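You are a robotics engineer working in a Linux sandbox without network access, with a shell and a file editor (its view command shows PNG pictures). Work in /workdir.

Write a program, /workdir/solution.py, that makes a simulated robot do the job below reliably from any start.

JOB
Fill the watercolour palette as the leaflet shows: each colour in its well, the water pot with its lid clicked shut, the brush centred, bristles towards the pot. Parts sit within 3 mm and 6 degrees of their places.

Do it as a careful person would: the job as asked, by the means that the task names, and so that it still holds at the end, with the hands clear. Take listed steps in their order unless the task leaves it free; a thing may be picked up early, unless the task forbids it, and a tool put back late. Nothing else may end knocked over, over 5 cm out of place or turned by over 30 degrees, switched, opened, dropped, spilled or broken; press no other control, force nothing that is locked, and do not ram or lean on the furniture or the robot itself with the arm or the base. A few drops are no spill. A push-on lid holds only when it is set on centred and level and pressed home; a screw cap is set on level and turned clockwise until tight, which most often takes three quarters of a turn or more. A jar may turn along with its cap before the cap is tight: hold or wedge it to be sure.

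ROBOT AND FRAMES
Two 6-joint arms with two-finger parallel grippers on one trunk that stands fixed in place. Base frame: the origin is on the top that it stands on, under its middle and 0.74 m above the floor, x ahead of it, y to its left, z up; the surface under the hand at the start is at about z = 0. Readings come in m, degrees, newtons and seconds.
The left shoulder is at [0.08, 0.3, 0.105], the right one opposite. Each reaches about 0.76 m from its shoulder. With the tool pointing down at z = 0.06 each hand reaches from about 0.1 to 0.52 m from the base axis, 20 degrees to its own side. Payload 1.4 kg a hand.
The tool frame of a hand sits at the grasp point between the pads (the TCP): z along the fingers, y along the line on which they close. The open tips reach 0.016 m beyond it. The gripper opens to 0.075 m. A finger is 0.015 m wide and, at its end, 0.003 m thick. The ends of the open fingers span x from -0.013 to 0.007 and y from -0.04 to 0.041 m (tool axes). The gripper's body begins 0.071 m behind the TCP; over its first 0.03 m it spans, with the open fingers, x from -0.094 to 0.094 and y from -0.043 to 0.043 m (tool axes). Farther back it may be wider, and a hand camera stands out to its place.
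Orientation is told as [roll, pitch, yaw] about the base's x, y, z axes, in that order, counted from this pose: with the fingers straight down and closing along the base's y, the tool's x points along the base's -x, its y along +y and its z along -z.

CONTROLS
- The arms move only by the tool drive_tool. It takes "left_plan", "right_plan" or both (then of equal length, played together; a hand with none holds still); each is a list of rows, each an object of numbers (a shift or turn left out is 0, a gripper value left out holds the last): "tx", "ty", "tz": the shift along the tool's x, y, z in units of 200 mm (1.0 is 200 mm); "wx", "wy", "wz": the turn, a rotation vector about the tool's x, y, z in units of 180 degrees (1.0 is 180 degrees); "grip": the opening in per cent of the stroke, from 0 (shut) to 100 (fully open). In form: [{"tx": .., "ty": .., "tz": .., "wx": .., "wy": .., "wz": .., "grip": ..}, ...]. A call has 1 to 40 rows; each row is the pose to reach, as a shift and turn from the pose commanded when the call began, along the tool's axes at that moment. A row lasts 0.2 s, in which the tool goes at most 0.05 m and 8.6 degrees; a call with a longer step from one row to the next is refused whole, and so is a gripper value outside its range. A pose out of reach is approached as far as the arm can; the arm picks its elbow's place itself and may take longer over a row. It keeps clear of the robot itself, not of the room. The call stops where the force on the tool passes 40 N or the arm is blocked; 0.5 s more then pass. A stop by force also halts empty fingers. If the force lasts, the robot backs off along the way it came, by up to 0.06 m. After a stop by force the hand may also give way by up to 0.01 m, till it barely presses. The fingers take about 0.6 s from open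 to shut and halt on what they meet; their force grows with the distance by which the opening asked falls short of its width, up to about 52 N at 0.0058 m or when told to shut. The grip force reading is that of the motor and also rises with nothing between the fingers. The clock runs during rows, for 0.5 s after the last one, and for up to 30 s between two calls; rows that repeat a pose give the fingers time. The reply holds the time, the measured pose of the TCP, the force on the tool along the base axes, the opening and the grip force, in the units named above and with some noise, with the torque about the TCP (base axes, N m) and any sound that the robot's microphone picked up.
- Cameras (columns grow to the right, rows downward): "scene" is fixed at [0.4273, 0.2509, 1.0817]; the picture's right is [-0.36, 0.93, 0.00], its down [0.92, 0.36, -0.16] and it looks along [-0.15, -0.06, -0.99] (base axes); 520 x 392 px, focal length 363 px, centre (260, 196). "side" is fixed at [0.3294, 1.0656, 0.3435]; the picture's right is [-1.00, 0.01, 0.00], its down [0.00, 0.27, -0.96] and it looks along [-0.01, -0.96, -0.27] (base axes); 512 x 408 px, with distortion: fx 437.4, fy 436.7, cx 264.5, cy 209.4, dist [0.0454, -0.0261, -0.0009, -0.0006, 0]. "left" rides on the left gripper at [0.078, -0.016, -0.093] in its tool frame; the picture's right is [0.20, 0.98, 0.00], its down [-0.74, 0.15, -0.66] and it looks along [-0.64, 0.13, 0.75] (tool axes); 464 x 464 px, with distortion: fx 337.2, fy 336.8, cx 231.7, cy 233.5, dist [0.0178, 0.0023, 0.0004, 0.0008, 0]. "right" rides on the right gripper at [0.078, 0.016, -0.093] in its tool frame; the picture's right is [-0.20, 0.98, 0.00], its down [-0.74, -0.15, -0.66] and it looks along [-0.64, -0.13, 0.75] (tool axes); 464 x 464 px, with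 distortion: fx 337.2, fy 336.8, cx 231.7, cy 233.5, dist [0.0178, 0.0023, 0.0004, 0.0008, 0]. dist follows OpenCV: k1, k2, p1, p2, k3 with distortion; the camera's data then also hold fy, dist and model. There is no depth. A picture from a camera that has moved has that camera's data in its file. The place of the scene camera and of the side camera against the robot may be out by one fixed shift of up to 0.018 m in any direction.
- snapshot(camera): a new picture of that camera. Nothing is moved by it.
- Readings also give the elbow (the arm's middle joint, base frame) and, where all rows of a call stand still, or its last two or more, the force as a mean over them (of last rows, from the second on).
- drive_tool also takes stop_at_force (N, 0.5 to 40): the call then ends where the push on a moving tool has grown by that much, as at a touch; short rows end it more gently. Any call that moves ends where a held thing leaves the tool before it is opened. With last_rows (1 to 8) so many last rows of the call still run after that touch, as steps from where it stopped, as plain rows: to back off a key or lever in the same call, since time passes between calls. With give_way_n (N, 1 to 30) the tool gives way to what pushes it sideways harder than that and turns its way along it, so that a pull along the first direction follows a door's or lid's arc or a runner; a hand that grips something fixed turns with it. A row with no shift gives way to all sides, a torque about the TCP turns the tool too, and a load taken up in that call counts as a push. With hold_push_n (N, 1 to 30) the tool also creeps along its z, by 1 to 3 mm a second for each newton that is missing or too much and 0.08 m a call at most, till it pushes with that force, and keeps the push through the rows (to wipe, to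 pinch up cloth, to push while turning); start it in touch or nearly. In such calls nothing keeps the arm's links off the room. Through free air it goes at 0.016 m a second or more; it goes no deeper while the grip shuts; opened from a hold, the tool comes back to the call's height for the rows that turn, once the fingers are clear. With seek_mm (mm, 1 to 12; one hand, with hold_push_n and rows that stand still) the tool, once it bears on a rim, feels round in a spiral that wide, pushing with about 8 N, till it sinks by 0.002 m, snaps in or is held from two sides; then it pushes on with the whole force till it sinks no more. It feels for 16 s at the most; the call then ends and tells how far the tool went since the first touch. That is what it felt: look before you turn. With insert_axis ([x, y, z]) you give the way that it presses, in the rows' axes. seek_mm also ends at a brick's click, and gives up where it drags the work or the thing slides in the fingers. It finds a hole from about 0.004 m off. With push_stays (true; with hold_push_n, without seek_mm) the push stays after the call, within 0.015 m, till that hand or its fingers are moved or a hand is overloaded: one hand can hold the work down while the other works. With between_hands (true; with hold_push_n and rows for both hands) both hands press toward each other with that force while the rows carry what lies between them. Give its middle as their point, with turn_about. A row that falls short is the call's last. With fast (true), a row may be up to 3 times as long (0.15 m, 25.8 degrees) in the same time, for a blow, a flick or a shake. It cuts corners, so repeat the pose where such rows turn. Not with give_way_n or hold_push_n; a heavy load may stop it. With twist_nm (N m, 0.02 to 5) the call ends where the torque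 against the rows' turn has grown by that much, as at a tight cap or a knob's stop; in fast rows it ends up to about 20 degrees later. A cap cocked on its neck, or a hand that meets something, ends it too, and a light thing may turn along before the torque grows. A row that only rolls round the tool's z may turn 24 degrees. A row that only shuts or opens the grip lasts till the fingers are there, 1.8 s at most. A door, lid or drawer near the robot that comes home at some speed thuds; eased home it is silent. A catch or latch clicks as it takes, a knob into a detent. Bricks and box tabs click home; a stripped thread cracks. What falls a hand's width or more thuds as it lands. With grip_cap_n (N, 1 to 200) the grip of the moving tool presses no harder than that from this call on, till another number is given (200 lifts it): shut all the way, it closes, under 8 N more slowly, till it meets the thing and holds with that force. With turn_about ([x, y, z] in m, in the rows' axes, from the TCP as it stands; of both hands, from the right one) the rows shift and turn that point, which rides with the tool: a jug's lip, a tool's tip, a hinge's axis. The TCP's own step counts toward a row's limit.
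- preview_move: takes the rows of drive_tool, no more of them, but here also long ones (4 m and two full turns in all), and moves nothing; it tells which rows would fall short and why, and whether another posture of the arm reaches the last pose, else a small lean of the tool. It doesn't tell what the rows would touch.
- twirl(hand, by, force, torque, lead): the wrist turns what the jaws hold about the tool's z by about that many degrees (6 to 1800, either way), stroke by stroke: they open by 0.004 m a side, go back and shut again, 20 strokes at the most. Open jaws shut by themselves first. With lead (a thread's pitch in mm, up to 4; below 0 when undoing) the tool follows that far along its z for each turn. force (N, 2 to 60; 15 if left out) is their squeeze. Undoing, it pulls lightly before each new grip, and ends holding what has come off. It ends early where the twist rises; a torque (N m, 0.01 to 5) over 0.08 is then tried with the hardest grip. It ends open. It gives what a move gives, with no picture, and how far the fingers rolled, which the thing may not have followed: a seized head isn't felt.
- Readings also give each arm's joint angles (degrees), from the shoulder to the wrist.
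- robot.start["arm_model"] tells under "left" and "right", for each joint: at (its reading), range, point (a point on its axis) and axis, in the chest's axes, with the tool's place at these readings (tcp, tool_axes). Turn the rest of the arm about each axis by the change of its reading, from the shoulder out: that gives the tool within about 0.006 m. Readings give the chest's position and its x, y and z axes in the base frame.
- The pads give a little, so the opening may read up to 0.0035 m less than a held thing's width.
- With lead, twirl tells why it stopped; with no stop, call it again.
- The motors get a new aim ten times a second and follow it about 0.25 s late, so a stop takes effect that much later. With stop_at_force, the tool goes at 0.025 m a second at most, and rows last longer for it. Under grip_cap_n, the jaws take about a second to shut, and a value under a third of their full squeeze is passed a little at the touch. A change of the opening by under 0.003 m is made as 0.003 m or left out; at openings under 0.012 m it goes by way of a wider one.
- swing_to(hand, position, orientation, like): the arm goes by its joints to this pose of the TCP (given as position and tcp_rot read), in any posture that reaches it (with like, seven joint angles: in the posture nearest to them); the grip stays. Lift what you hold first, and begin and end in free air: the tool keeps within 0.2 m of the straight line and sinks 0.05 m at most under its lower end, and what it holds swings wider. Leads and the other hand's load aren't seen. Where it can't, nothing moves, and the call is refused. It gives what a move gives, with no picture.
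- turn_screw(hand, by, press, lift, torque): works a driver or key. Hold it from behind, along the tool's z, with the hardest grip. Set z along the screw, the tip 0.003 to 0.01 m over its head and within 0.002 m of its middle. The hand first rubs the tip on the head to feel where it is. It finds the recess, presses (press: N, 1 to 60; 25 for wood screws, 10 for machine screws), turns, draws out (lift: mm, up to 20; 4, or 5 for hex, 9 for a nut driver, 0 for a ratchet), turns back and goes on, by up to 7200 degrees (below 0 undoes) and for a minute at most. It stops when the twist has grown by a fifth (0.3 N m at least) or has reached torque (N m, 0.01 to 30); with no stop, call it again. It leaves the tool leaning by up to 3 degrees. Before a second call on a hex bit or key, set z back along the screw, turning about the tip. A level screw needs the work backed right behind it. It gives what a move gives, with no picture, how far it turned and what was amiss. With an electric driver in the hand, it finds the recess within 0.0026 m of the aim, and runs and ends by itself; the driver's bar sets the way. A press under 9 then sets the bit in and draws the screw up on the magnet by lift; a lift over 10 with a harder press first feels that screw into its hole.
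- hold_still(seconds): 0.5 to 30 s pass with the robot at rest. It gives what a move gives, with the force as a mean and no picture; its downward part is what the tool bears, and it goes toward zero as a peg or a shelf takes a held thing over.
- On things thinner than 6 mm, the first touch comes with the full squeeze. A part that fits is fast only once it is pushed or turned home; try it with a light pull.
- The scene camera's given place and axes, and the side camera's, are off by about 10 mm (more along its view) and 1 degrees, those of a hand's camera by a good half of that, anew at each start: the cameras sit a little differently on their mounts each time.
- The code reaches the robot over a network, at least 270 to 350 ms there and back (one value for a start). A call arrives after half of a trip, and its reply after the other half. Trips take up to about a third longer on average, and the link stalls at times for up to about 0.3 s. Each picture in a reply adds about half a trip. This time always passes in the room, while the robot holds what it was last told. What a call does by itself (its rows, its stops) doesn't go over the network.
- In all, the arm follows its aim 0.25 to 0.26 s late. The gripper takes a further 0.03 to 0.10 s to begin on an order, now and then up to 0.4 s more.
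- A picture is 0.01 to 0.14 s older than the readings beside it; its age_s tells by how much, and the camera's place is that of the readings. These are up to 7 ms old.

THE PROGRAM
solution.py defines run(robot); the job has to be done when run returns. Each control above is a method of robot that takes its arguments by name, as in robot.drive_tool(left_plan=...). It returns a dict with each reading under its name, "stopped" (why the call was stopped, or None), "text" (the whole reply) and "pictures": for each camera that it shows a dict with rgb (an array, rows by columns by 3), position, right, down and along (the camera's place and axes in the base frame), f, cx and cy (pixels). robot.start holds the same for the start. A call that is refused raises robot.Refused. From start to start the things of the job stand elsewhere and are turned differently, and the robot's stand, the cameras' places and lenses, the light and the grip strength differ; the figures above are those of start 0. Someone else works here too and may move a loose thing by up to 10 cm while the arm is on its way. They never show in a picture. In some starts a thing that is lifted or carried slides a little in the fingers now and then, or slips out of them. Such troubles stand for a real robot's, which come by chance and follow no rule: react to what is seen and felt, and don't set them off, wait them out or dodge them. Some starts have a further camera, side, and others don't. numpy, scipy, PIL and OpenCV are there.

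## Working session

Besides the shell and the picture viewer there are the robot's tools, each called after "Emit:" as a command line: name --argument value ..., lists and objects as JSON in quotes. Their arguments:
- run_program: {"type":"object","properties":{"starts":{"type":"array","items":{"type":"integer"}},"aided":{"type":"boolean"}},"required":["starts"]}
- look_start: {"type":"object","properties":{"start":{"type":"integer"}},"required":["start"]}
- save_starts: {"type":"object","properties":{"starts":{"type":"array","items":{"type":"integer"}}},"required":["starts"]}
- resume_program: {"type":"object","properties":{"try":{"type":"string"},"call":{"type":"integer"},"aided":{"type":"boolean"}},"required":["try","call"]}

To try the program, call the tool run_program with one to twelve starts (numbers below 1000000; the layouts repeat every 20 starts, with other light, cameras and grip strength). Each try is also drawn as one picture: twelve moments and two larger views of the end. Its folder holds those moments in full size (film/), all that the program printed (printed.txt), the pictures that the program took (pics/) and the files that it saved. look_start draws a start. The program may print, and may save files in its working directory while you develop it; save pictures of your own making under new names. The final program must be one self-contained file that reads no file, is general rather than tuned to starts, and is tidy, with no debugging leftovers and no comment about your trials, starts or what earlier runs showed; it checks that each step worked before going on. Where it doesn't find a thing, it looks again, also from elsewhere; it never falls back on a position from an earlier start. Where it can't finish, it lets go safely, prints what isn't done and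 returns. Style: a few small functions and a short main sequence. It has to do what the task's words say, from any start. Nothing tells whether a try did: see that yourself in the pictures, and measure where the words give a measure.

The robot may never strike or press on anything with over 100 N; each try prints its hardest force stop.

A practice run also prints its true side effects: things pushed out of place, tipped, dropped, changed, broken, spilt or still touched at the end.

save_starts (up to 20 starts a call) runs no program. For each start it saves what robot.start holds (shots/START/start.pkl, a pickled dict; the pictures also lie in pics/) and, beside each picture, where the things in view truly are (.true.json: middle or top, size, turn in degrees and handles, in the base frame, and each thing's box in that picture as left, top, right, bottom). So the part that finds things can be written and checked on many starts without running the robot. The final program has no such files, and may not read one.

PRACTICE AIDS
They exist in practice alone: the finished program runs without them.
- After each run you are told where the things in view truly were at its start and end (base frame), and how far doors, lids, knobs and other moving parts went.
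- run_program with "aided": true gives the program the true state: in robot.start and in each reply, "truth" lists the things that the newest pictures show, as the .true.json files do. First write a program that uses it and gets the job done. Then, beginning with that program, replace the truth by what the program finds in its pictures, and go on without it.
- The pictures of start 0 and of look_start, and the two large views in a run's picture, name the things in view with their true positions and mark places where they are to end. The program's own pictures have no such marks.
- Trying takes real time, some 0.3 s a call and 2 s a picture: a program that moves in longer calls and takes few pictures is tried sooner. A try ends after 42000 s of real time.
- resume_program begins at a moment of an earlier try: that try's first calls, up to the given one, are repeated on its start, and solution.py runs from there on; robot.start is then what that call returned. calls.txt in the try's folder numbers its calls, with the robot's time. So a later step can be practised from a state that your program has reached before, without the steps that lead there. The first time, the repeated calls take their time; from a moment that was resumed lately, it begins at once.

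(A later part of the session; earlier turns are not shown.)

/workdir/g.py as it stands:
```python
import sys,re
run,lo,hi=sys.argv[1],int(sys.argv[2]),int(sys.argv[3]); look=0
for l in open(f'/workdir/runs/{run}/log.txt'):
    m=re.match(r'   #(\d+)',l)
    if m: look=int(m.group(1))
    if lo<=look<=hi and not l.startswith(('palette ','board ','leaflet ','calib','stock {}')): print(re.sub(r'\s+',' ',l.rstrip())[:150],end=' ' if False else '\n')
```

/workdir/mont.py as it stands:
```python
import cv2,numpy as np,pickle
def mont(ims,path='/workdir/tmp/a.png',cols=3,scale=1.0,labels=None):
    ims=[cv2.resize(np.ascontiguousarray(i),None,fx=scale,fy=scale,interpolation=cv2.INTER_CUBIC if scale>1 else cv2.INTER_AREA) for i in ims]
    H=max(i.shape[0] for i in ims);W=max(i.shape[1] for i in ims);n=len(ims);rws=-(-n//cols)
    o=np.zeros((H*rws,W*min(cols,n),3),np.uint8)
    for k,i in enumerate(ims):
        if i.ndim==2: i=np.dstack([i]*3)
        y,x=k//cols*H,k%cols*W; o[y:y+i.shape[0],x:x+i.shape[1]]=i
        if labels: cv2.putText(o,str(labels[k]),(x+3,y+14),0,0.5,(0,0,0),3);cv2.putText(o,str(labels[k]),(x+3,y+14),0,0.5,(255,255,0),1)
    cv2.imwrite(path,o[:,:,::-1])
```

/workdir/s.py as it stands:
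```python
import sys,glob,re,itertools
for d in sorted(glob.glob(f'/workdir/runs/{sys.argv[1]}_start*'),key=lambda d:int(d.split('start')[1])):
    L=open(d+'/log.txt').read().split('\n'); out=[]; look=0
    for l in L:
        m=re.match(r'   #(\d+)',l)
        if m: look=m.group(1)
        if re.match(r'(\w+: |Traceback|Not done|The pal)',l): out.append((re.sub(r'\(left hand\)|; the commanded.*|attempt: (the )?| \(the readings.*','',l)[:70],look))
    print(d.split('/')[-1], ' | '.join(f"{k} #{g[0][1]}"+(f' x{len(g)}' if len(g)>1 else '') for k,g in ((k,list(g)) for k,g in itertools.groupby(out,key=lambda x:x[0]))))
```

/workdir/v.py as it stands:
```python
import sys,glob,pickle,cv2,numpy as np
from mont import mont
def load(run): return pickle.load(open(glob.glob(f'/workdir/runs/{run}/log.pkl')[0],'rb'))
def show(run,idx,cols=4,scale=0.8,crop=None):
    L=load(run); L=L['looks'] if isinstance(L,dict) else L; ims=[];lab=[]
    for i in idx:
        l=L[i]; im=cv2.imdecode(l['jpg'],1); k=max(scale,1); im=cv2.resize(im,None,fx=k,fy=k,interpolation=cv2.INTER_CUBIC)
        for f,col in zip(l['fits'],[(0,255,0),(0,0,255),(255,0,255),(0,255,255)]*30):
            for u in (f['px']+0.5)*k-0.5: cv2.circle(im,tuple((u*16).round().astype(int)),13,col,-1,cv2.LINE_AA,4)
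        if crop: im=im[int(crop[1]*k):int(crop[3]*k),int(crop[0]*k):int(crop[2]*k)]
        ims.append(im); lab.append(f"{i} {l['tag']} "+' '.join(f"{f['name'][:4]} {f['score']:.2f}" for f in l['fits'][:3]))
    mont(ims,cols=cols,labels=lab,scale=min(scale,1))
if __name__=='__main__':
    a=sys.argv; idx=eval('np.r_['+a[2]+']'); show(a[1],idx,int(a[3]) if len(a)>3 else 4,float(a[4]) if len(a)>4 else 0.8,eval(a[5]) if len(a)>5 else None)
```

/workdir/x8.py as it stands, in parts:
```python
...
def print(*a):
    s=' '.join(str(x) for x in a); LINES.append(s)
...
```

Emit:
run_program --starts '[61,64,66,67,68,69,70,72,74,75,76,78]' --aided false

```text
start 61: the program ran to its end; ended at 953 s after 419 calls; force stops 0; side effects: none; picture: runs/021_start61/film.png
truly, at the start (base frame, m): beech palette middle [0.393, 0.166, 0.028], turned -135.0 degrees; white watercolour pan middle [0.227, 0.028, 0.016], turned 139.0 degrees; yellow watercolour pan middle [0.604, 0.285, 0.016], turned 119.0 degrees; orange watercolour pan middle [0.185, -0.042, 0.016], turned -156.0 degrees; red watercolour pan middle [0.624, 0.357, 0.016], turned -60.0 degrees; pink watercolour pan middle [0.523, 0.454, 0.016], turned 114.0 degrees; purple watercolour pan middle [0.089, 0.169, 0.007], turned 45.0 degrees; blue watercolour pan middle [0.392, 0.393, 0.014], turned -3.0 degrees; green watercolour pan middle [0.119, 0.007, 0.016], turned -69.0 degrees; brown watercolour pan middle [0.587, 0.391, 0.016], turned 147.0 degrees; black watercolour pan middle [0.473, 0.1, 0.016], turned 94.0 degrees; steel water pot middle [0.304, -0.039, 0.027], turned -120.0 degrees; wash brush middle [0.307, 0.251, 0.022], turned -135.0 degrees; teal pot lid middle [0.263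, -0.1, 0.015], turned -137.0 degrees; watercolour board middle [0.379, 0.18, 0.009], turned -135.0 degrees; watercolour palette leaflet middle [0.56, -0.009, 0.133], turned -134.0 degrees
truly, at the end (base frame, m): beech palette middle [0.393, 0.166, 0.028], turned -135.0 degrees; white watercolour pan middle [0.493, 0.202, 0.03], turned -135.0 degrees; yellow watercolour pan middle [0.468, 0.177, 0.03], turned 44.0 degrees; orange watercolour pan middle [0.442, 0.152, 0.03], turned -135.0 degrees; red watercolour pan middle [0.417, 0.127, 0.03], turned -136.0 degrees; pink watercolour pan middle [0.391, 0.1, 0.03], turned 45.0 degrees; purple watercolour pan middle [0.454, 0.242, 0.03], turned 45.0 degrees; blue watercolour pan middle [0.428, 0.216, 0.03], turned -135.0 degrees; green watercolour pan middle [0.402, 0.191, 0.03], turned 45.0 degrees; brown watercolour pan middle [0.377, 0.167, 0.03], turned -136.0 degrees; black watercolour pan middle [0.352, 0.141, 0.03], turned 45.0 degrees; steel water pot middle [0.341, 0.088, 0.037], turned -106.0 degrees; wash brush middle [0.353, 0.205, 0.04], turned -135.0 degrees; teal pot lid middle [0.341, 0.088, 0.052], turned -63.0 degrees; type forme leaflet middle [0.333, -0.296, -0.197], turned -135.0 degrees
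attempt: the white pan does not sit in its place
The palette is filled.

start 64: the program ran to its end; ended at 942 s after 420 calls; force stops 0; side effects: none; picture: runs/021_start64/film.png
truly, at the start (base frame, m): beech palette middle [0.362, 0.126, 0.028], turned -136.0 degrees; white watercolour pan middle [0.223, -0.013, 0.016], turned 130.0 degrees; yellow watercolour pan middle [0.638, 0.313, 0.016], turned 86.0 degrees; orange watercolour pan middle [0.135, -0.075, 0.012], turned -72.0 degrees; red watercolour pan middle [0.489, 0.251, 0.016], turned 124.0 degrees; pink watercolour pan middle [0.433, 0.409, 0.016], turned 145.0 degrees; purple watercolour pan middle [0.153, 0.032, 0.016], turned -36.0 degrees; blue watercolour pan middle [0.381, 0.371, 0.016], turned 74.0 degrees; green watercolour pan middle [0.096, 0.079, 0.016], turned -138.0 degrees; brown watercolour pan middle [0.571, 0.391, 0.016], turned 50.0 degrees; black watercolour pan middle [0.556, 0.298, 0.016], turned 156.0 degrees; steel water pot middle [0.272, -0.045, 0.027], turned 63.0 degrees; wash brush middle [0.288, 0.247, 0.022], turned -135.0 degrees; teal pot lid middle [0.234, -0.134, 0.013], turned 7.0 degrees; watercolour board middle [0.361, 0.177, 0.009], turned -135.0 degrees; watercolour palette leaflet middle [0.529, -0.038, 0.133], turned -135.0 degrees
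truly, at the end (base frame, m): beech palette middle [0.362, 0.126, 0.028], turned -136.0 degrees; white watercolour pan middle [0.463, 0.16, 0.03], turned -136.0 degrees; yellow watercolour pan middle [0.437, 0.136, 0.03], turned 43.0 degrees; orange watercolour pan middle [0.411, 0.11, 0.03], turned -136.0 degrees; red watercolour pan middle [0.385, 0.085, 0.03], turned 44.0 degrees; pink watercolour pan middle [0.359, 0.06, 0.03], turned 44.0 degrees; purple watercolour pan middle [0.424, 0.201, 0.03], turned 44.0 degrees; blue watercolour pan middle [0.398, 0.175, 0.03], turned 44.0 degrees; green watercolour pan middle [0.372, 0.151, 0.03], turned -136.0 degrees; brown watercolour pan middle [0.346, 0.127, 0.03], turned 44.0 degrees; black watercolour pan middle [0.32, 0.101, 0.03], turned -136.0 degrees; steel water pot middle [0.309, 0.049, 0.037], turned 92.0 degrees; wash brush middle [0.321, 0.165, 0.04], turned -136.0 degrees; teal pot lid middle [0.309, 0.049, 0.052], turned -160.0 degrees
attempt: the white pan does not sit in its place
attempt: the yellow pan did not go in
attempt: the orange pan did not go in
attempt: the orange pan did not go in
The palette is filled.

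start 66: the program ran to its end; ended at 999 s after 448 calls; force stops 0; side effects: none; picture: runs/021_start66/film.png
truly, at the start (base frame, m): beech palette middle [0.375, 0.163, 0.028], turned -135.0 degrees; white watercolour pan middle [0.243, -0.153, 0.012], turned -101.0 degrees; yellow watercolour pan middle [0.696, 0.295, 0.007], turned -41.0 degrees; orange watercolour pan middle [0.166, -0.011, 0.016], turned -135.0 degrees; red watercolour pan middle [0.579, 0.326, 0.016], turned -36.0 degrees; pink watercolour pan middle [0.282, 0.452, 0.007], turned 105.0 degrees; purple watercolour pan middle [0.151, 0.142, 0.016], turned 161.0 degrees; blue watercolour pan middle [0.538, 0.467, 0.012], turned -128.0 degrees; green watercolour pan middle [0.122, 0.086, 0.016], turned 6.0 degrees; brown watercolour pan middle [0.635, 0.37, 0.013], turned -99.0 degrees; black watercolour pan middle [0.59, 0.258, 0.016], turned -66.0 degrees; steel water pot middle [0.254, -0.011, 0.027], turned 151.0 degrees; wash brush middle [0.288, 0.247, 0.022], turned -135.0 degrees; teal pot lid middle [0.181, -0.118, 0.012], turned -108.0 degrees; watercolour palette leaflet middle [0.552, 0.009, 0.133], turned -136.0 degrees
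truly, at the end (base frame, m): beech palette middle [0.374, 0.163, 0.028], turned -135.0 degrees; white watercolour pan middle [0.475, 0.2, 0.03], turned -135.0 degrees; yellow watercolour pan middle [0.449, 0.174, 0.03], turned 44.0 degrees; orange watercolour pan middle [0.424, 0.148, 0.03], turned -135.0 degrees; red watercolour pan middle [0.398, 0.124, 0.03], turned 45.0 degrees; pink watercolour pan middle [0.372, 0.098, 0.03], turned 45.0 degrees; purple watercolour pan middle [0.434, 0.239, 0.03], turned -135.0 degrees; blue watercolour pan middle [0.409, 0.214, 0.03], turned -135.0 degrees; green watercolour pan middle [0.384, 0.188, 0.03], turned 45.0 degrees; brown watercolour pan middle [0.358, 0.163, 0.03], turned -135.0 degrees; black watercolour pan middle [0.333, 0.137, 0.03], turned -135.0 degrees; steel water pot middle [0.323, 0.084, 0.037], turned -177.0 degrees; wash brush middle [0.333, 0.201, 0.04], turned -135.0 degrees; teal pot lid middle [0.323, 0.084, 0.052], turned -48.0 degrees
attempt: the green pan is not where it was
The palette is filled.

start 67: the program ran to its end; ended at 1144 s after 509 calls; force stops 0; side effects: none; picture: runs/021_start67/film.png
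truly, at the start (base frame, m): beech palette middle [0.375, 0.166, 0.028], turned -136.0 degrees; white watercolour pan middle [0.224, 0.015, 0.016], turned -86.0 degrees; yellow watercolour pan middle [0.655, 0.3, 0.016], turned -76.0 degrees; orange watercolour pan middle [0.125, -0.04, 0.015], turned -67.0 degrees; red watercolour pan middle [0.471, 0.287, 0.016], turned -136.0 degrees; pink watercolour pan middle [0.514, 0.411, 0.016], turned 78.0 degrees; purple watercolour pan middle [0.195, 0.102, 0.016], turned 97.0 degrees; blue watercolour pan middle [0.449, 0.401, 0.016], turned 7.0 degrees; green watercolour pan middle [0.097, 0.029, 0.016], turned -120.0 degrees; brown watercolour pan middle [0.626, 0.393, 0.012], turned -2.0 degrees; black watercolour pan middle [0.571, 0.214, 0.016], turned 68.0 degrees; steel water pot middle [0.282, -0.012, 0.027], turned -136.0 degrees; wash brush middle [0.291, 0.253, 0.022], turned -136.0 degrees; teal pot lid middle [0.193, -0.096, 0.015], turned -78.0 degrees; watercolour board middle [0.361, 0.181, 0.009], turned -136.0 degrees; watercolour palette leaflet middle [0.558, -0.005, 0.133], turned -133.0 degrees
truly, at the end (base frame, m): beech palette middle [0.374, 0.166, 0.028], turned -136.0 degrees; white watercolour pan middle [0.476, 0.2, 0.03], turned -137.0 degrees; yellow watercolour pan middle [0.449, 0.175, 0.03], turned -137.0 degrees; orange watercolour pan middle [0.424, 0.15, 0.03], turned -136.0 degrees; red watercolour pan middle [0.397, 0.126, 0.03], turned -136.0 degrees; pink watercolour pan middle [0.372, 0.1, 0.03], turned 43.0 degrees; purple watercolour pan middle [0.437, 0.241, 0.03], turned 44.0 degrees; blue watercolour pan middle [0.41, 0.216, 0.03], turned -136.0 degrees; green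 watercolour pan middle [0.384, 0.191, 0.03], turned -136.0 degrees; brown watercolour pan middle [0.358, 0.166, 0.03], turned 44.0 degrees; black watercolour pan middle [0.333, 0.141, 0.03], turned 43.0 degrees; steel water pot middle [0.321, 0.087, 0.037], turned -98.0 degrees; wash brush middle [0.334, 0.206, 0.04], turned -136.0 degrees; teal pot lid middle [0.321, 0.087, 0.052], turned -49.0 degrees; type forme leaflet middle [0.333, -0.296, -0.197], turned -135.0 degrees
attempt: the orange pan did not go in
attempt: the orange pan did not go in
attempt: things lie otherwise than they seemed
attempt: the lid did not go in
The palette is filled.

start 68: the program ran to its end; ended at 1031 s after 445 calls; force stops 0; side effects: none; picture: runs/021_start68/film.png
truly, at the start (base frame, m): beech palette middle [0.375, 0.163, 0.028], turned -135.0 degrees; white watercolour pan middle [0.233, 0.021, 0.016], turned 13.0 degrees; yellow watercolour pan middle [0.57, 0.308, 0.016], turned 106.0 degrees; orange watercolour pan middle [0.185, -0.03, 0.016], turned -133.0 degrees; red watercolour pan middle [0.625, 0.39, 0.012], turned 114.0 degrees; pink watercolour pan middle [0.297, 0.435, 0.007], turned 80.0 degrees; purple watercolour pan middle [0.104, 0.167, 0.007], turned 116.0 degrees; blue watercolour pan middle [0.508, 0.496, 0.013], turned 99.0 degrees; green watercolour pan middle [0.133, 0.119, 0.016], turned 145.0 degrees; brown watercolour pan middle [0.692, 0.326, 0.007], turned 29.0 degrees; black watercolour pan middle [0.524, 0.272, 0.016], turned 37.0 degrees; steel water pot middle [0.286, -0.018, 0.027], turned -135.0 degrees; wash brush middle [0.288, 0.247, 0.022], turned -135.0 degrees; teal pot lid middle [0.217, -0.09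, 0.015], turned -36.0 degrees; watercolour palette leaflet middle [0.522, -0.047, 0.133], turned -130.0 degrees; watercolour board middle [0.361, 0.177, 0.009], turned -135.0 degrees
truly, at the end (base frame, m): beech palette middle [0.374, 0.163, 0.028], turned -135.0 degrees; white watercolour pan middle [0.475, 0.2, 0.03], turned 45.0 degrees; yellow watercolour pan middle [0.45, 0.173, 0.03], turned 45.0 degrees; orange watercolour pan middle [0.423, 0.148, 0.03], turned -135.0 degrees; red watercolour pan middle [0.399, 0.122, 0.03], turned 45.0 degrees; pink watercolour pan middle [0.373, 0.097, 0.03], turned 45.0 degrees; purple watercolour pan middle [0.435, 0.238, 0.03], turned -135.0 degrees; blue watercolour pan middle [0.41, 0.213, 0.03], turned 44.0 degrees; green watercolour pan middle [0.384, 0.188, 0.03], turned -135.0 degrees; brown watercolour pan middle [0.359, 0.162, 0.03], turned 45.0 degrees; black watercolour pan middle [0.333, 0.136, 0.03], turned 45.0 degrees; steel water pot middle [0.323, 0.083, 0.037], turned -121.0 degrees; wash brush middle [0.334, 0.201, 0.04], turned -135.0 degrees; teal pot lid middle [0.323, 0.083, 0.052], turned -6.0 degrees
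attempt: the white pan did not go in
attempt: the white pan did not go in
attempt: the white pan did not go in
The palette is filled.

start 69: the program ran to its end; ended at 850 s after 383 calls; force stops 0; side effects: none; picture: runs/021_start69/film.png
truly, at the start (base frame, m): beech palette middle [0.375, 0.163, 0.028], turned -135.0 degrees; white watercolour pan middle [0.23, 0.064, 0.016], turned -105.0 degrees; yellow watercolour pan middle [0.595, 0.304, 0.016], turned -176.0 degrees; orange watercolour pan middle [0.173, -0.052, 0.016], turned -138.0 degrees; red watercolour pan middle [0.541, 0.342, 0.016], turned 120.0 degrees; pink watercolour pan middle [0.46, 0.433, 0.016], turned 106.0 degrees; purple watercolour pan middle [0.129, 0.004, 0.016], turned 3.0 degrees; blue watercolour pan middle [0.533, 0.463, 0.015], turned 76.0 degrees; green watercolour pan middle [0.11, 0.137, 0.012], turned -87.0 degrees; brown watercolour pan middle [0.617, 0.361, 0.016], turned -136.0 degrees; black watercolour pan middle [0.556, 0.228, 0.016], turned -38.0 degrees; steel water pot middle [0.267, -0.001, 0.027], turned -37.0 degrees; wash brush middle [0.288, 0.247, 0.022], turned -135.0 degrees; teal pot lid middle [0.24, -0.124, 0.015], turned 97.0 degrees; watercolour board middle [0.361, 0.177, 0.009], turned -135.0 degrees; watercolour palette leaflet middle [0.555, 0.01, 0.133], turned -134.0 degrees
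truly, at the end (base frame, m): beech palette middle [0.374, 0.163, 0.028], turned -135.0 degrees; white watercolour pan middle [0.475, 0.199, 0.03], turned -135.0 degrees; yellow watercolour pan middle [0.449, 0.175, 0.03], turned -135.0 degrees; orange watercolour pan middle [0.424, 0.148, 0.03], turned -134.0 degrees; red watercolour pan middle [0.399, 0.123, 0.03], turned 45.0 degrees; pink watercolour pan middle [0.373, 0.097, 0.03], turned 45.0 degrees; purple watercolour pan middle [0.435, 0.239, 0.03], turned 45.0 degrees; blue watercolour pan middle [0.41, 0.214, 0.03], turned 44.0 degrees; green watercolour pan middle [0.384, 0.188, 0.03], turned -135.0 degrees; brown watercolour pan middle [0.359, 0.163, 0.03], turned -135.0 degrees; black watercolour pan middle [0.334, 0.137, 0.03], turned -135.0 degrees; steel water pot middle [0.323, 0.083, 0.037], turned -25.0 degrees; wash brush middle [0.333, 0.201, 0.04], turned -134.0 degrees; teal pot lid middle [0.323, 0.083, 0.052], turned -158.0 degrees
attempt: the blue pan is not where it was
attempt: things lie otherwise than they seemed
The palette is filled.

start 70: the program ran to its end; ended at 887 s after 406 calls; force stops 0; side effects: none; picture: runs/021_start70/film.png
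truly, at the start (base frame, m): beech palette middle [0.375, 0.163, 0.028], turned -135.0 degrees; white watercolour pan middle [0.136, -0.065, 0.012], turned -135.0 degrees; yellow watercolour pan middle [0.648, 0.298, 0.016], turned 178.0 degrees; orange watercolour pan middle [0.184, -0.006, 0.016], turned -105.0 degrees; red watercolour pan middle [0.466, 0.303, 0.016], turned 122.0 degrees; pink watercolour pan middle [0.476, 0.38, 0.016], turned 70.0 degrees; purple watercolour pan middle [0.198, 0.1, 0.016], turned -162.0 degrees; blue watercolour pan middle [0.376, 0.462, 0.007], turned 11.0 degrees; green watercolour pan middle [0.124, 0.027, 0.016], turned 114.0 degrees; brown watercolour pan middle [0.624, 0.398, 0.007], turned 50.0 degrees; black watercolour pan middle [0.539, 0.28, 0.016], turned -8.0 degrees; steel water pot middle [0.286, -0.018, 0.027], turned -135.0 degrees; wash brush middle [0.288, 0.247, 0.022], turned -135.0 degrees; teal pot lid middle [0.278, -0.105, 0.013], turned 72.0 degrees; watercolour palette leaflet middle [0.56, 0.021, 0.133], turned -135.0 degrees
truly, at the end (base frame, m): beech palette middle [0.374, 0.163, 0.028], turned -135.0 degrees; white watercolour pan middle [0.475, 0.199, 0.03], turned 46.0 degrees; yellow watercolour pan middle [0.45, 0.174, 0.03], turned -135.0 degrees; orange watercolour pan middle [0.424, 0.149, 0.03], turned -135.0 degrees; red watercolour pan middle [0.399, 0.123, 0.03], turned 45.0 degrees; pink watercolour pan middle [0.373, 0.097, 0.03], turned 45.0 degrees; purple watercolour pan middle [0.435, 0.239, 0.03], turned -135.0 degrees; blue watercolour pan middle [0.409, 0.214, 0.03], turned -135.0 degrees; green watercolour pan middle [0.385, 0.188, 0.03], turned -135.0 degrees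; brown watercolour pan middle [0.358, 0.163, 0.03], turned 45.0 degrees; black watercolour pan middle [0.333, 0.137, 0.03], turned -135.0 degrees; steel water pot middle [0.323, 0.084, 0.037], turned -105.0 degrees; wash brush middle [0.334, 0.202, 0.04], turned -135.0 degrees; teal pot lid middle [0.323, 0.084, 0.052], turned 117.0 degrees
attempt: the brush does not sit in its place
The palette is filled.

start 72: the program ran to its end; ended at 834 s after 356 calls; force stops 0; side effects: none; picture: runs/021_start72/film.png
truly, at the start (base frame, m): beech palette middle [0.375, 0.163, 0.028], turned -135.0 degrees; white watercolour pan middle [0.134, -0.07, 0.012], turned 65.0 degrees; yellow watercolour pan middle [0.54, 0.312, 0.016], turned -73.0 degrees; orange watercolour pan middle [0.166, -0.011, 0.016], turned -135.0 degrees; red watercolour pan middle [0.66, 0.289, 0.016], turned 108.0 degrees; pink watercolour pan middle [0.531, 0.516, 0.007], turned 160.0 degrees; purple watercolour pan middle [0.155, 0.135, 0.016], turned -91.0 degrees; blue watercolour pan middle [0.343, 0.417, 0.007], turned -178.0 degrees; green watercolour pan middle [0.113, 0.091, 0.016], turned -65.0 degrees; brown watercolour pan middle [0.552, 0.368, 0.016], turned -135.0 degrees; black watercolour pan middle [0.507, 0.254, 0.016], turned -30.0 degrees; steel water pot middle [0.327, -0.04, 0.027], turned -131.0 degrees; wash brush middle [0.288, 0.247, 0.022], turned -135.0 degrees; teal pot lid middle [0.225, -0.117, 0.015], turned 163.0 degrees; watercolour board middle [0.361, 0.177, 0.009], turned -135.0 degrees; watercolour palette leaflet middle [0.552, -0.019, 0.133], turned -133.0 degrees
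truly, at the end (base frame, m): beech palette middle [0.375, 0.163, 0.028], turned -135.0 degrees; white watercolour pan middle [0.475, 0.199, 0.03], turned -135.0 degrees; yellow watercolour pan middle [0.45, 0.173, 0.03], turned -135.0 degrees; orange watercolour pan middle [0.424, 0.148, 0.03], turned -135.0 degrees; red watercolour pan middle [0.399, 0.123, 0.03], turned 46.0 degrees; pink watercolour pan middle [0.373, 0.097, 0.03], turned 45.0 degrees; purple watercolour pan middle [0.436, 0.239, 0.03], turned 46.0 degrees; blue watercolour pan middle [0.41, 0.214, 0.03], turned 45.0 degrees; green watercolour pan middle [0.385, 0.188, 0.03], turned 46.0 degrees; brown watercolour pan middle [0.359, 0.162, 0.03], turned -135.0 degrees; black watercolour pan middle [0.333, 0.137, 0.03], turned -135.0 degrees; steel water pot middle [0.324, 0.084, 0.037], turned -132.0 degrees; wash brush middle [0.334, 0.201, 0.04], turned -135.0 degrees; teal pot lid middle [0.324, 0.084, 0.052], turned 149.0 degrees
attempt: the purple pan did not go in
The palette is filled.

start 74: the program ran to its end; ended at 966 s after 441 calls; force stops 0; side effects: none; picture: runs/021_start74/film.png
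truly, at the start (base frame, m): beech palette middle [0.375, 0.163, 0.028], turned -135.0 degrees; white watercolour pan middle [0.228, 0.001, 0.016], turned -100.0 degrees; yellow watercolour pan middle [0.49, 0.316, 0.016], turned -167.0 degrees; orange watercolour pan middle [0.143, -0.02, 0.016], turned -69.0 degrees; red watercolour pan middle [0.687, 0.329, 0.007], turned -123.0 degrees; pink watercolour pan middle [0.397, 0.38, 0.016], turned -9.0 degrees; purple watercolour pan middle [0.203, 0.098, 0.016], turned -86.0 degrees; blue watercolour pan middle [0.515, 0.46, 0.016], turned -138.0 degrees; green watercolour pan middle [0.097, 0.152, 0.007], turned -178.0 degrees; brown watercolour pan middle [0.569, 0.385, 0.016], turned 24.0 degrees; black watercolour pan middle [0.415, 0.025, 0.011], turned -44.0 degrees; steel water pot middle [0.311, -0.033, 0.027], turned 19.0 degrees; wash brush middle [0.288, 0.247, 0.022], turned -135.0 degrees; teal pot lid middle [0.262, -0.105, 0.015], turned 165.0 degrees; watercolour board middle [0.361, 0.177, 0.009], turned -135.0 degrees; watercolour palette leaflet middle [0.548, -0.01, 0.133], turned -135.0 degrees
truly, at the end (base frame, m): beech palette middle [0.374, 0.163, 0.028], turned -135.0 degrees; white watercolour pan middle [0.474, 0.199, 0.03], turned -135.0 degrees; yellow watercolour pan middle [0.448, 0.174, 0.03], turned -135.0 degrees; orange watercolour pan middle [0.424, 0.148, 0.03], turned 45.0 degrees; red watercolour pan middle [0.398, 0.123, 0.03], turned -135.0 degrees; pink watercolour pan middle [0.372, 0.097, 0.03], turned -135.0 degrees; purple watercolour pan middle [0.434, 0.239, 0.03], turned -135.0 degrees; blue watercolour pan middle [0.409, 0.213, 0.03], turned 45.0 degrees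; green watercolour pan middle [0.383, 0.188, 0.03], turned -135.0 degrees; brown watercolour pan middle [0.359, 0.163, 0.03], turned 45.0 degrees; black watercolour pan middle [0.333, 0.137, 0.03], turned 45.0 degrees; steel water pot middle [0.322, 0.084, 0.037], turned 18.0 degrees; wash brush middle [0.333, 0.201, 0.04], turned -135.0 degrees; teal pot lid middle [0.322, 0.084, 0.052], turned 132.0 degrees
attempt: the green pan is not where it was
The palette is filled.

start 75: the program ran to its end; ended at 1009 s after 423 calls; force stops 0; side effects: none; picture: runs/021_start75/film.png
truly, at the start (base frame, m): beech palette middle [0.383, 0.179, 0.028], turned -125.0 degrees; white watercolour pan middle [0.245, 0.072, 0.016], turned 37.0 degrees; yellow watercolour pan middle [0.64, 0.308, 0.016], turned -20.0 degrees; orange watercolour pan middle [0.169, -0.025, 0.016], turned -43.0 degrees; red watercolour pan middle [0.605, 0.404, 0.011], turned 45.0 degrees; pink watercolour pan middle [0.481, 0.385, 0.016], turned -168.0 degrees; purple watercolour pan middle [0.123, 0.166, 0.007], turned 40.0 degrees; blue watercolour pan middle [0.556, 0.464, 0.007], turned -121.0 degrees; green watercolour pan middle [0.109, 0.073, 0.016], turned -135.0 degrees; brown watercolour pan middle [0.55, 0.326, 0.016], turned -9.0 degrees; black watercolour pan middle [0.552, 0.254, 0.016], turned -135.0 degrees; steel water pot middle [0.286, -0.068, 0.027], turned -17.0 degrees; wash brush middle [0.289, 0.249, 0.022], turned -135.0 degrees; teal pot lid middle [0.238, -0.145, 0.011], turned -157.0 degrees; watercolour palette leaflet middle [0.55, -0.015, 0.133], turned -135.0 degrees
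truly, at the end (base frame, m): beech palette middle [0.383, 0.18, 0.028], turned -125.0 degrees; white watercolour pan middle [0.475, 0.233, 0.03], turned 55.0 degrees; yellow watercolour pan middle [0.455, 0.204, 0.03], turned 55.0 degrees; orange watercolour pan middle [0.434, 0.174, 0.03], turned 55.0 degrees; red watercolour pan middle [0.413, 0.145, 0.03], turned -125.0 degrees; pink watercolour pan middle [0.392, 0.115, 0.03], turned -125.0 degrees; purple watercolour pan middle [0.429, 0.265, 0.03], turned 55.0 degrees; blue watercolour pan middle [0.409, 0.236, 0.03], turned -125.0 degrees; green watercolour pan middle [0.388, 0.207, 0.03], turned -125.0 degrees; brown watercolour pan middle [0.368, 0.177, 0.03], turned 55.0 degrees; black watercolour pan middle [0.347, 0.147, 0.03], turned -125.0 degrees; steel water pot middle [0.345, 0.092, 0.037], turned 56.0 degrees; wash brush middle [0.336, 0.21, 0.04], turned -125.0 degrees; teal pot lid middle [0.345, 0.092, 0.052], turned -72.0 degrees
attempt: the white pan did not go in
attempt: the lid did not go in
The palette is filled.

start 76: the program ran to its end; ended at 834 s after 379 calls; force stops 0; side effects: none; picture: runs/021_start76/film.png
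truly, at the start (base frame, m): beech palette middle [0.391, 0.162, 0.028], turned -135.0 degrees; white watercolour pan middle [0.219, 0.02, 0.016], turned 67.0 degrees; yellow watercolour pan middle [0.613, 0.278, 0.016], turned -62.0 degrees; orange watercolour pan middle [0.185, -0.06, 0.016], turned -163.0 degrees; red watercolour pan middle [0.51, 0.311, 0.016], turned -135.0 degrees; pink watercolour pan middle [0.44, 0.338, 0.016], turned -165.0 degrees; purple watercolour pan middle [0.171, 0.142, 0.016], turned 71.0 degrees; blue watercolour pan middle [0.475, 0.379, 0.016], turned -19.0 degrees; green watercolour pan middle [0.141, 0.055, 0.016], turned -21.0 degrees; brown watercolour pan middle [0.584, 0.402, 0.016], turned -79.0 degrees; black watercolour pan middle [0.546, 0.233, 0.016], turned -47.0 degrees; steel water pot middle [0.301, -0.046, 0.027], turned -136.0 degrees; wash brush middle [0.304, 0.246, 0.022], turned -135.0 degrees; teal pot lid middle [0.257, -0.105, 0.015], turned 80.0 degrees; watercolour board middle [0.376, 0.176, 0.009], turned -135.0 degrees; watercolour palette leaflet middle [0.554, -0.008, 0.133], turned -133.0 degrees
truly, at the end (base frame, m): beech palette middle [0.39, 0.162, 0.028], turned -135.0 degrees; white watercolour pan middle [0.49, 0.199, 0.03], turned 45.0 degrees; yellow watercolour pan middle [0.464, 0.174, 0.03], turned -134.0 degrees; orange watercolour pan middle [0.439, 0.148, 0.03], turned -135.0 degrees; red watercolour pan middle [0.414, 0.122, 0.03], turned -135.0 degrees; pink watercolour pan middle [0.389, 0.096, 0.03], turned -135.0 degrees; purple watercolour pan middle [0.449, 0.239, 0.03], turned 45.0 degrees; blue watercolour pan middle [0.424, 0.213, 0.03], turned -134.0 degrees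; green watercolour pan middle [0.4, 0.188, 0.03], turned 45.0 degrees; brown watercolour pan middle [0.374, 0.162, 0.03], turned -134.0 degrees; black watercolour pan middle [0.348, 0.136, 0.03], turned 45.0 degrees; steel water pot middle [0.339, 0.083, 0.037], turned -105.0 degrees; wash brush middle [0.349, 0.2, 0.04], turned -134.0 degrees; teal pot lid middle [0.339, 0.083, 0.052], turned 50.0 degrees
attempt: the white pan did not go in
attempt: the red pan did not go in
attempt: the arm did not get where it was sent
The palette is filled.

start 78: the program ran to its end; ended at 1541 s after 714 calls; force stops 0; side effects: none; picture: runs/021_start78/film.png
truly, at the start (base frame, m): beech palette middle [0.375, 0.163, 0.028], turned -135.0 degrees; white watercolour pan middle [0.204, 0.025, 0.016], turned -52.0 degrees; yellow watercolour pan middle [0.534, 0.371, 0.016], turned 50.0 degrees; orange watercolour pan middle [0.128, -0.056, 0.013], turned -35.0 degrees; red watercolour pan middle [0.508, 0.325, 0.016], turned 145.0 degrees; pink watercolour pan middle [0.308, 0.489, 0.007], turned -172.0 degrees; purple watercolour pan middle [0.117, 0.069, 0.016], turned -138.0 degrees; blue watercolour pan middle [0.475, 0.438, 0.016], turned 137.0 degrees; green watercolour pan middle [0.103, 0.135, 0.007], turned -38.0 degrees; brown watercolour pan middle [0.617, 0.36, 0.016], turned -136.0 degrees; black watercolour pan middle [0.592, 0.226, 0.016], turned 174.0 degrees; steel water pot middle [0.289, 0.005, 0.027], turned 102.0 degrees; wash brush middle [0.288, 0.247, 0.022], turned -135.0 degrees; teal pot lid middle [0.198, -0.12, 0.014], turned 54.0 degrees; watercolour board middle [0.361, 0.177, 0.009], turned -135.0 degrees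; watercolour palette leaflet middle [0.548, -0.01, 0.133], turned -135.0 degrees
truly, at the end (base frame, m): beech palette middle [0.374, 0.161, 0.028], turned -133.0 degrees; white watercolour pan middle [0.473, 0.202, 0.03], turned 46.0 degrees; yellow watercolour pan middle [0.448, 0.175, 0.03], turned 46.0 degrees; orange watercolour pan middle [0.424, 0.149, 0.03], turned -133.0 degrees; red watercolour pan middle [0.4, 0.123, 0.03], turned 47.0 degrees; pink watercolour pan middle [0.374, 0.096, 0.03], turned 46.0 degrees; purple watercolour pan middle [0.432, 0.24, 0.03], turned -133.0 degrees; blue watercolour pan middle [0.407, 0.213, 0.03], turned 47.0 degrees; green watercolour pan middle [0.383, 0.187, 0.03], turned 47.0 degrees; brown watercolour pan middle [0.359, 0.161, 0.03], turned -133.0 degrees; black watercolour pan middle [0.334, 0.134, 0.03], turned -134.0 degrees; steel water pot middle [0.325, 0.081, 0.037], turned 102.0 degrees; wash brush middle [0.333, 0.199, 0.04], turned -133.0 degrees; teal pot lid middle [0.325, 0.081, 0.052], turned 117.0 degrees
attempt: the orange pan did not go in
attempt: the white pan did not go in
attempt: the blue pan is not between the fingers
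attempt: stopped in row 3 (left hand): the held thing left the tool; the commanded pose is now the measured one
attempt: stopped in row 3 (left hand): the held thing left the tool; the commanded pose is now the measured one
The palette is filled.
```

```bash
cd /workdir; ls runs/021_start61 runs/021_start61/film; python3 s.py 021 | cut -c1-600; grep -l 'truly' -r runs/021_start61 | head; diff -rq src old/src_021 && echo src==021
```

```text
runs/021_start61:
calls.txt
film
film.png
log.pkl
log.txt
pics
printed.txt
solution.py

runs/021_start61/film:
00_0s.png
01_41s.png
02_62s.png
03_103s.png
04_153s.png
05_232s.png
06_285s.png
07_407s.png
08_574s.png
09_752s.png
10_834s.png
11_953s.png
021_start61 white pan does not sit in its place #37 | The palette is filled. #167
021_start64 white pan does not sit in its place #26 | yellow pan did not go in #43 | orange pan did not go in #55 x2 | The palette is filled. #167
021_start66 green pan is not where it was #99 | The palette is filled. #166
021_start67 orange pan did not go in #45 x2 | things lie otherwise than they seemed #109 | lid did not go in #155 | The palette is filled. #173
021_start68 white pan did not go in #23 x3 | The palette is filled. #169
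021_start69 blue pan is not where it was #70 | things lie otherwise than they seemed #85 | The palette is filled. #146
021_start70 brush does not sit in its place #135 | The palette is filled. #151
021_start72 purple pan did not go in #68 | The palette is filled. #139
021_start74 green pan is not where it was #86 | The palette is filled. #157
021_start75 white pan did not go in #35 | lid did not go in #147 | The palette is filled. #166
021_start76 white pan did not go in #27 | red pan did not go in #58 | arm did not get where it was sent #107 | The palette is filled. #151
021_start78 things lie otherwise than they seemed #23 | orange pan did not go in #48 x2 | white pan did not go in #139 | blue pan is not between the fingers #190 | stopped in row 3 : the held thing left the tool #197 x2 | The palette is filled. #271
runs/021_start61/solution.py
src==021
```

```bash
cd /workdir; cat > chk.py <<'EOF'
"""stdin lines: start px py yaw | 10 pans x y | pot x y | brush x y   (mm)"""
import sys,numpy as np
W=[(-96.5+36*c,y) for y in (45,-11) for c in range(5)]+[(92.2,20),(1.4,-56)]
for l in sys.stdin:
    v=[float(x) for x in l.replace('|',' ').split()]
    if not v: continue
    s,px,py,yaw=v[:4]; P=np.array(v[4:]).reshape(-1,2)-[px,py]; a=np.radians(yaw); R=np.array([[np.cos(a),-np.sin(a)],[np.sin(a),np.cos(a)]])
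    E=P@R-np.array(W)[-len(P):]; n=np.linalg.norm(E,axis=1)
    print(int(s),'pans max %.1f'%n[:-2].max() if len(P)>2 else '','pot %.1f'%n[-2],'brush',E[-1].round(1))
EOF
python3 chk.py <<'EOF'
61 393 166 -135 | 493 202 468 177 442 152 417 127 391 100 454 242 428 216 402 191 377 167 352 141 | 341 88 | 353 205
64 362 126 -136 | 463 160 437 136 411 110 385 85 359 60 424 201 398 175 372 151 346 127 320 101 | 309 49 | 321 165
66 374 163 -135 | 475 200 449 174 424 148 398 124 372 98 434 239 409 214 384 188 358 163 333 137 | 323 84 | 333 201
67 374 166 -136 | 476 200 449 175 424 150 397 126 372 100 437 241 410 216 384 191 358 166 333 141 | 321 87 | 334 206
68 374 163 -135 | 475 200 450 173 423 148 399 122 373 97 435 238 410 213 384 188 359 162 333 136 | 323 83 | 334 201
69 374 163 -135 | 475 199 449 175 424 148 399 123 373 97 435 239 410 214 384 188 359 163 334 137 | 323 83 | 333 201
70 374 163 -135 | 475 199 450 174 424 149 399 123 373 97 435 239 409 214 385 188 358 163 333 137 | 323 84 | 334 202
72 375 163 -135 | 475 199 450 173 424 148 399 123 373 97 436 239 410 214 385 188 359 162 333 137 | 324 84 | 334 201
74 374 163 -135 | 474 199 448 174 424 148 398 123 372 97 434 239 409 213 383 188 359 163 333 137 | 322 84 | 333 201
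75 383 180 -125 | 475 233 455 204 434 174 413 145 392 115 429 265 409 236 388 207 368 177 347 147 | 345 92 | 336 210
76 390 162 -135 | 490 199 464 174 439 148 414 122 389 96 449 239 424 213 400 188 374 162 348 136 | 339 83 | 349 200
78 374 161 -133 | 473 202 448 175 424 149 400 123 374 96 432 240 407 213 383 187 359 161 334 134 | 325 81 | 333 199
EOF
cat > ends.py <<'EOF'
"""the program's last look over the palette, for each start of a run"""
from v import *
import sys
T=[];lab=[]
for d in sorted(glob.glob(f'/workdir/runs/{sys.argv[1]}_start*'),key=lambda d:int(d.split('start')[1])):
    L=load(d.split('/')[-1])['looks']
    l=[l for l in L[-8:] if sum('pan' in f['name'] for f in l['fits'])>4]
    l=(l or L)[-1]; T.append(cv2.resize(cv2.imdecode(l['jpg'],1),None,fx=.75,fy=.75,interpolation=cv2.INTER_AREA)); lab.append(d.split('start')[1])
mont(T,cols=4,labels=lab,scale=1)
EOF
python3 ends.py 021
```

```text
61 pans max 1.4 pot 1.6 brush [-0.7  0.1]
64 pans max 1.1 pot 1.5 brush [ 1.  -0.5]
66 pans max 1.1 pot 0.3 brush [0.7 0.1]
67 pans max 1.5 pot 0.8 brush [-0.4 -0.6]
68 pans max 1.7 pot 0.7 brush [0.  0.8]
69 pans max 1.4 pot 0.7 brush [0.7 0.1]
70 pans max 1.5 pot 0.3 brush [-0.7  0.1]
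72 pans max 1.0 pot 0.3 brush [0.7 0.1]
74 pans max 1.0 pot 1.0 brush [0.7 0.1]
75 pans max 0.7 pot 1.8 brush [1.  0.3]
76 pans max 1.8 pot 0.3 brush [0.7 0.1]
78 pans max 1.4 pot 1.3 brush [-1.2  0.1]
```

View /workdir/tmp/a.png

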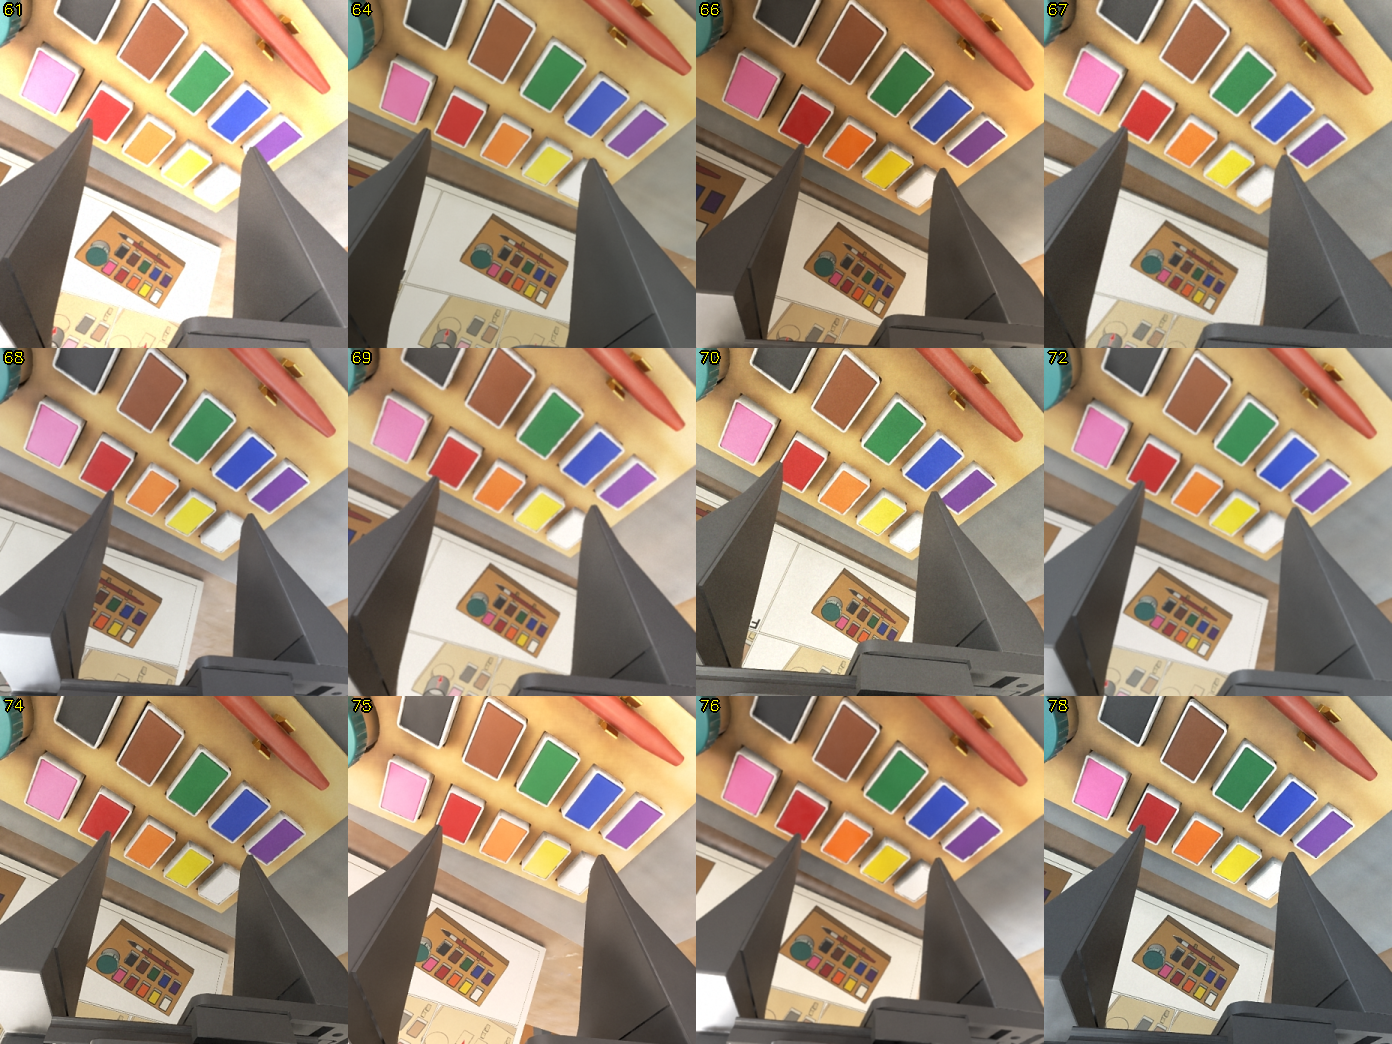

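```bash
cd /workdir; grep -n '^==\|^stock\|^attempt\|^take\|^way in\|SOUND\|STOPPED\|SHORT\|height' runs/021_start78/log.txt | cut -c1-190 | sed 's/  */ /g' | head -120; python3 g.py 021_start76 103 110
```

```text
16:stock {'white pan': 6.7, 'yellow pan': 4.9, 'orange pan': 4.9, 'red pan': 3.2, 'pink pan': 4.0, 'purple pan': 4.4, 'blue pan': 3.3, 'green pan': 2.8, 'brown pan': 5.8, 'black pan': 3.6, '
19:take white pan 4.7 (3, 0, (0, 0), 0, 20)
22:attempt: things lie otherwise than they seemed
25:take white pan 1.5 (2, 0, (0, 0), 0, 20)
33:way in 1.8
40: height 0.5
45:== white pan True t 197.6 cpu 52 
48:take yellow pan 3.0 (0, -5, (0, 0), 0, 20)
58:way in 1.7
63: height 0.5
68:== yellow pan True t 243.2 cpu 53 
71:take orange pan 27.6 (1, 15, (0, 20), 0, 20)
79:way in 16.9
84: height 5.5
85:attempt: the orange pan did not go in
86:way in 17.8
91: height 5.6
92:attempt: the orange pan did not go in
93:way in 17.7
97:stock {'orange pan': 4.6}
100:take orange pan 1.9 (1, 0, (0, 0), 0, 20)
108:way in 2.2
115: height -0.0
120:== orange pan True t 377.4 cpu 63 
123:take red pan 2.5 (0, 0, (0, 0), 0, 20)
131:way in 1.2
136: height 0.6
141:== red pan True t 422.3 cpu 64 
144:take pink pan 0.8 (2, 0, (0, 0), 0, 20)
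152:way in 0.2
159: height 0.3
164:== pink pan True t 472.8 cpu 65 
167:take purple pan 0.7 (0, 0, (0, 0), 0, 20)
175:way in 0.7
182: height 0.8
187:== purple pan True t 521.2 cpu 66 
190:take blue pan 0.7 (0, 0, (0, 0), 0, 20)
198:way in 0.3
203: height 0.5
208:== blue pan True t 563.2 cpu 67 
211:take green pan 3.5 (3, 0, (0, 0), 0, 20)
219:way in 0.9
224: height -0.0
229:== green pan True t 607.7 cpu 68 
232:take brown pan 22.3 (1, -25, (10, 0), 3, 20)
242:way in 3.1
249: height 0.4
254:== brown pan True t 662.6 cpu 71 
257:take black pan 9.4 (1, -20, (0, 0), 0, 20)
267:way in 1.5
274: height 0.4
279:== black pan True t 715.9 cpu 73 
284:take yellow pan 14.8 (3, 0, (0, 0), 3, 20)
292:way in 9.4
296:stock {'white pan': 4.4, 'yellow pan': 4.4, 'orange pan': 5.5, 'pink pan': 5.5, 'purple pan': 7.4}
299:take white pan 27.3 (0, 0, (0, 0), 3, 20)
307:way in 0.3
312: height 7.3
313:attempt: the white pan did not go in
314:way in 0.5
323: height 1.6
328:== white pan True t 847.5 cpu 90 
331:take yellow pan 1.1 (0, 0, (0, 0), 0, 20)
339:way in 0.2
344: height 0.1
349:== yellow pan True t 888.7 cpu 91 
352:take orange pan 9.7 (1, 0, (0, 0), 3, 20)
360:way in 0.6
365: height -0.4
370:== orange pan True t 927.3 cpu 93 
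373:take red pan 10.0 (3, 0, (0, 0), 3, 20)
383:way in 1.4
390: height -0.2
395:== red pan True t 976.4 cpu 96 
398:take pink pan 10.0 (2, 0, (0, 0), 0, 14)
406:way in 0.1
411: height 0.3
416:== pink pan True t 1015.5 cpu 98 
419:take purple pan 16.8 (1, 0, (0, 0), 3, 20)
427:way in 0.5
432: height -0.5
437:== purple pan True t 1056.6 cpu 102 
440:take blue pan 9.4 (3, 0, (0, 0), 3, 20)
447:attempt: the blue pan is not between the fingers
451:stock {'blue pan': 4.0}
454:take blue pan 14.6 (0, 0, (0, 0), 3, 9)
463: STOPPED drive_tool stopped in row 3 (left hand): the held thing left the tool; the commanded pose is now the measured one
464:attempt: stopped in row 3 (left hand): the held thing left the tool; the commanded pose is now the measured one
468:stock {'blue pan': 2.7}
471:take blue pan 21.9 (3, 0, (-10, 0), 3, 20)
478: STOPPED drive_tool stopped in row 3 (left hand): the held thing left the tool; the commanded pose is now the measured one
479:attempt: stopped in row 3 (left hand): the held thing left the tool; the commanded pose is now the measured one
483:stock {'blue pan': 4.4}
486:take blue pan 20.8 (1, 0, (0, 0), 3, 20)
496:way in 1.0
501: height -0.1
506:== blue pan True t 1231.1 cpu 131 
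509:take green pan 10.4 (3, 0, (0, 0), 0, 20)
517:way in 1.3
522: height -0.1
527:== green pan True t 1273.0 cpu 134 
530:take brown pan 10.1 (3, 0, (0, 0), 0, 20)
538:way in 1.5
543: height -0.2
548:== brown pan True t 1316.9 cpu 137 
551:take black pan 7.7 (2, 0, (0, 0), 0, 14)
559:way in 0.1
564: height -0.2
569:== black pan True t 1358.7 cpu 139 
618:take water pot 0.1 (2, 0, (0, 0), 0, 20)
626:way in 0.1
633: height -2.1
638:== water pot True t 1409.1 cpu 143 
641:take lid 2.2 (2, -10, (0, 0), 0, 20)
651:way in 0.2
656: height 0.2
665: SOUND snap 1477.6
667:== lid True t 1483.6 cpu 148 
670:take brush 6.7 (1, 0, (0, 0), 0, 20)
680:way in 6.4
 #103 check_held brown pan 0.74 [-0.4 -1.3 2.6 0.2 -0.3 -0.2]
way in 5.0
 #104 check_held brown pan 0.75 [-0. 1.1 0.9 -0.6 -0.2 0.7] in palette [-0.2 -7.6 27.4]
 #104 check_palette palette 0.63 [-0.4 -1.8 1.2 -0.1 -0.3 0.1]
 #105 check_held brown pan 0.72 [ 0. 0.3 0.1 0.4 -0.1 0.1] in palette [-2. -3.2 15.1]
 #105 check_palette palette 0.62 [-1. -0.8 -0.3 0. -0. 0.2]
 height 1.1
 #106 check_palette palette 0.64 [ 0.2 -0.1 -0.4 -0.1 -0.1 -0. ]
 #106 sees brown pan 0.70 [ 0.3 -0.1 0.8 0.6 0.1 0.9] in palette [ 0.3 -0.1 0.8]
 mismatch 1.9
home? brown pan [ 0.3 -0.1 0.8 0.2 0.2 0.9]
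== brown pan True t 594.2 cpu 50
 #107 sees black pan 0.72 [ 0.9 -0.9 -0.7 -1.3 -0.9 0.2]
 mismatch 0.5
take black pan 2.3 (0, -5, (0, 0), 0, 20)
attempt: the arm did not get where it was sent
 #108 sees black pan 0.74 [-1.4 -0. 2.4 0.6 0. 0. ]
 mismatch 0.2
take black pan 4.4 (2, 0, (-10, 0), 0, 20)
 #109 sees black pan 0.77 [ 1. -1. 0.1 0.5 -0.4 0.2]
 mismatch 0.2
 #110 sees black pan 0.74 [ 0.4 1. -0.5 0.2 -0.1 -0. ]
 mismatch 0.3
```

```bash
cd /workdir; cat > whites.py <<'EOF'
"""the closest last picture of the seated white pan, for each start of a run"""
from v import *
import sys
T=[];lab=[]
for d in sorted(glob.glob(f'/workdir/runs/{sys.argv[1]}_start*'),key=lambda d:int(d.split('start')[1])):
    L=load(d.split('/')[-1])['looks']
    i,l,f=[(i,l,f) for i,l in enumerate(L) for f in l['fits'] if f['name']=='white pan' and l['tag']=='attempt'][-1]
    c=np.clip(f['px'].mean(0).astype(int),75,389); im=cv2.imdecode(l['jpg'],1)[c[1]-75:c[1]+75,c[0]-75:c[0]+75]
    T.append(cv2.resize(im,None,fx=1.5,fy=1.5,interpolation=cv2.INTER_CUBIC)); lab.append(d.split('start')[1]+f' #{i}')
mont(T,cols=6,labels=lab,scale=1)
EOF
python3 whites.py 021
```

```text
(no output)
```

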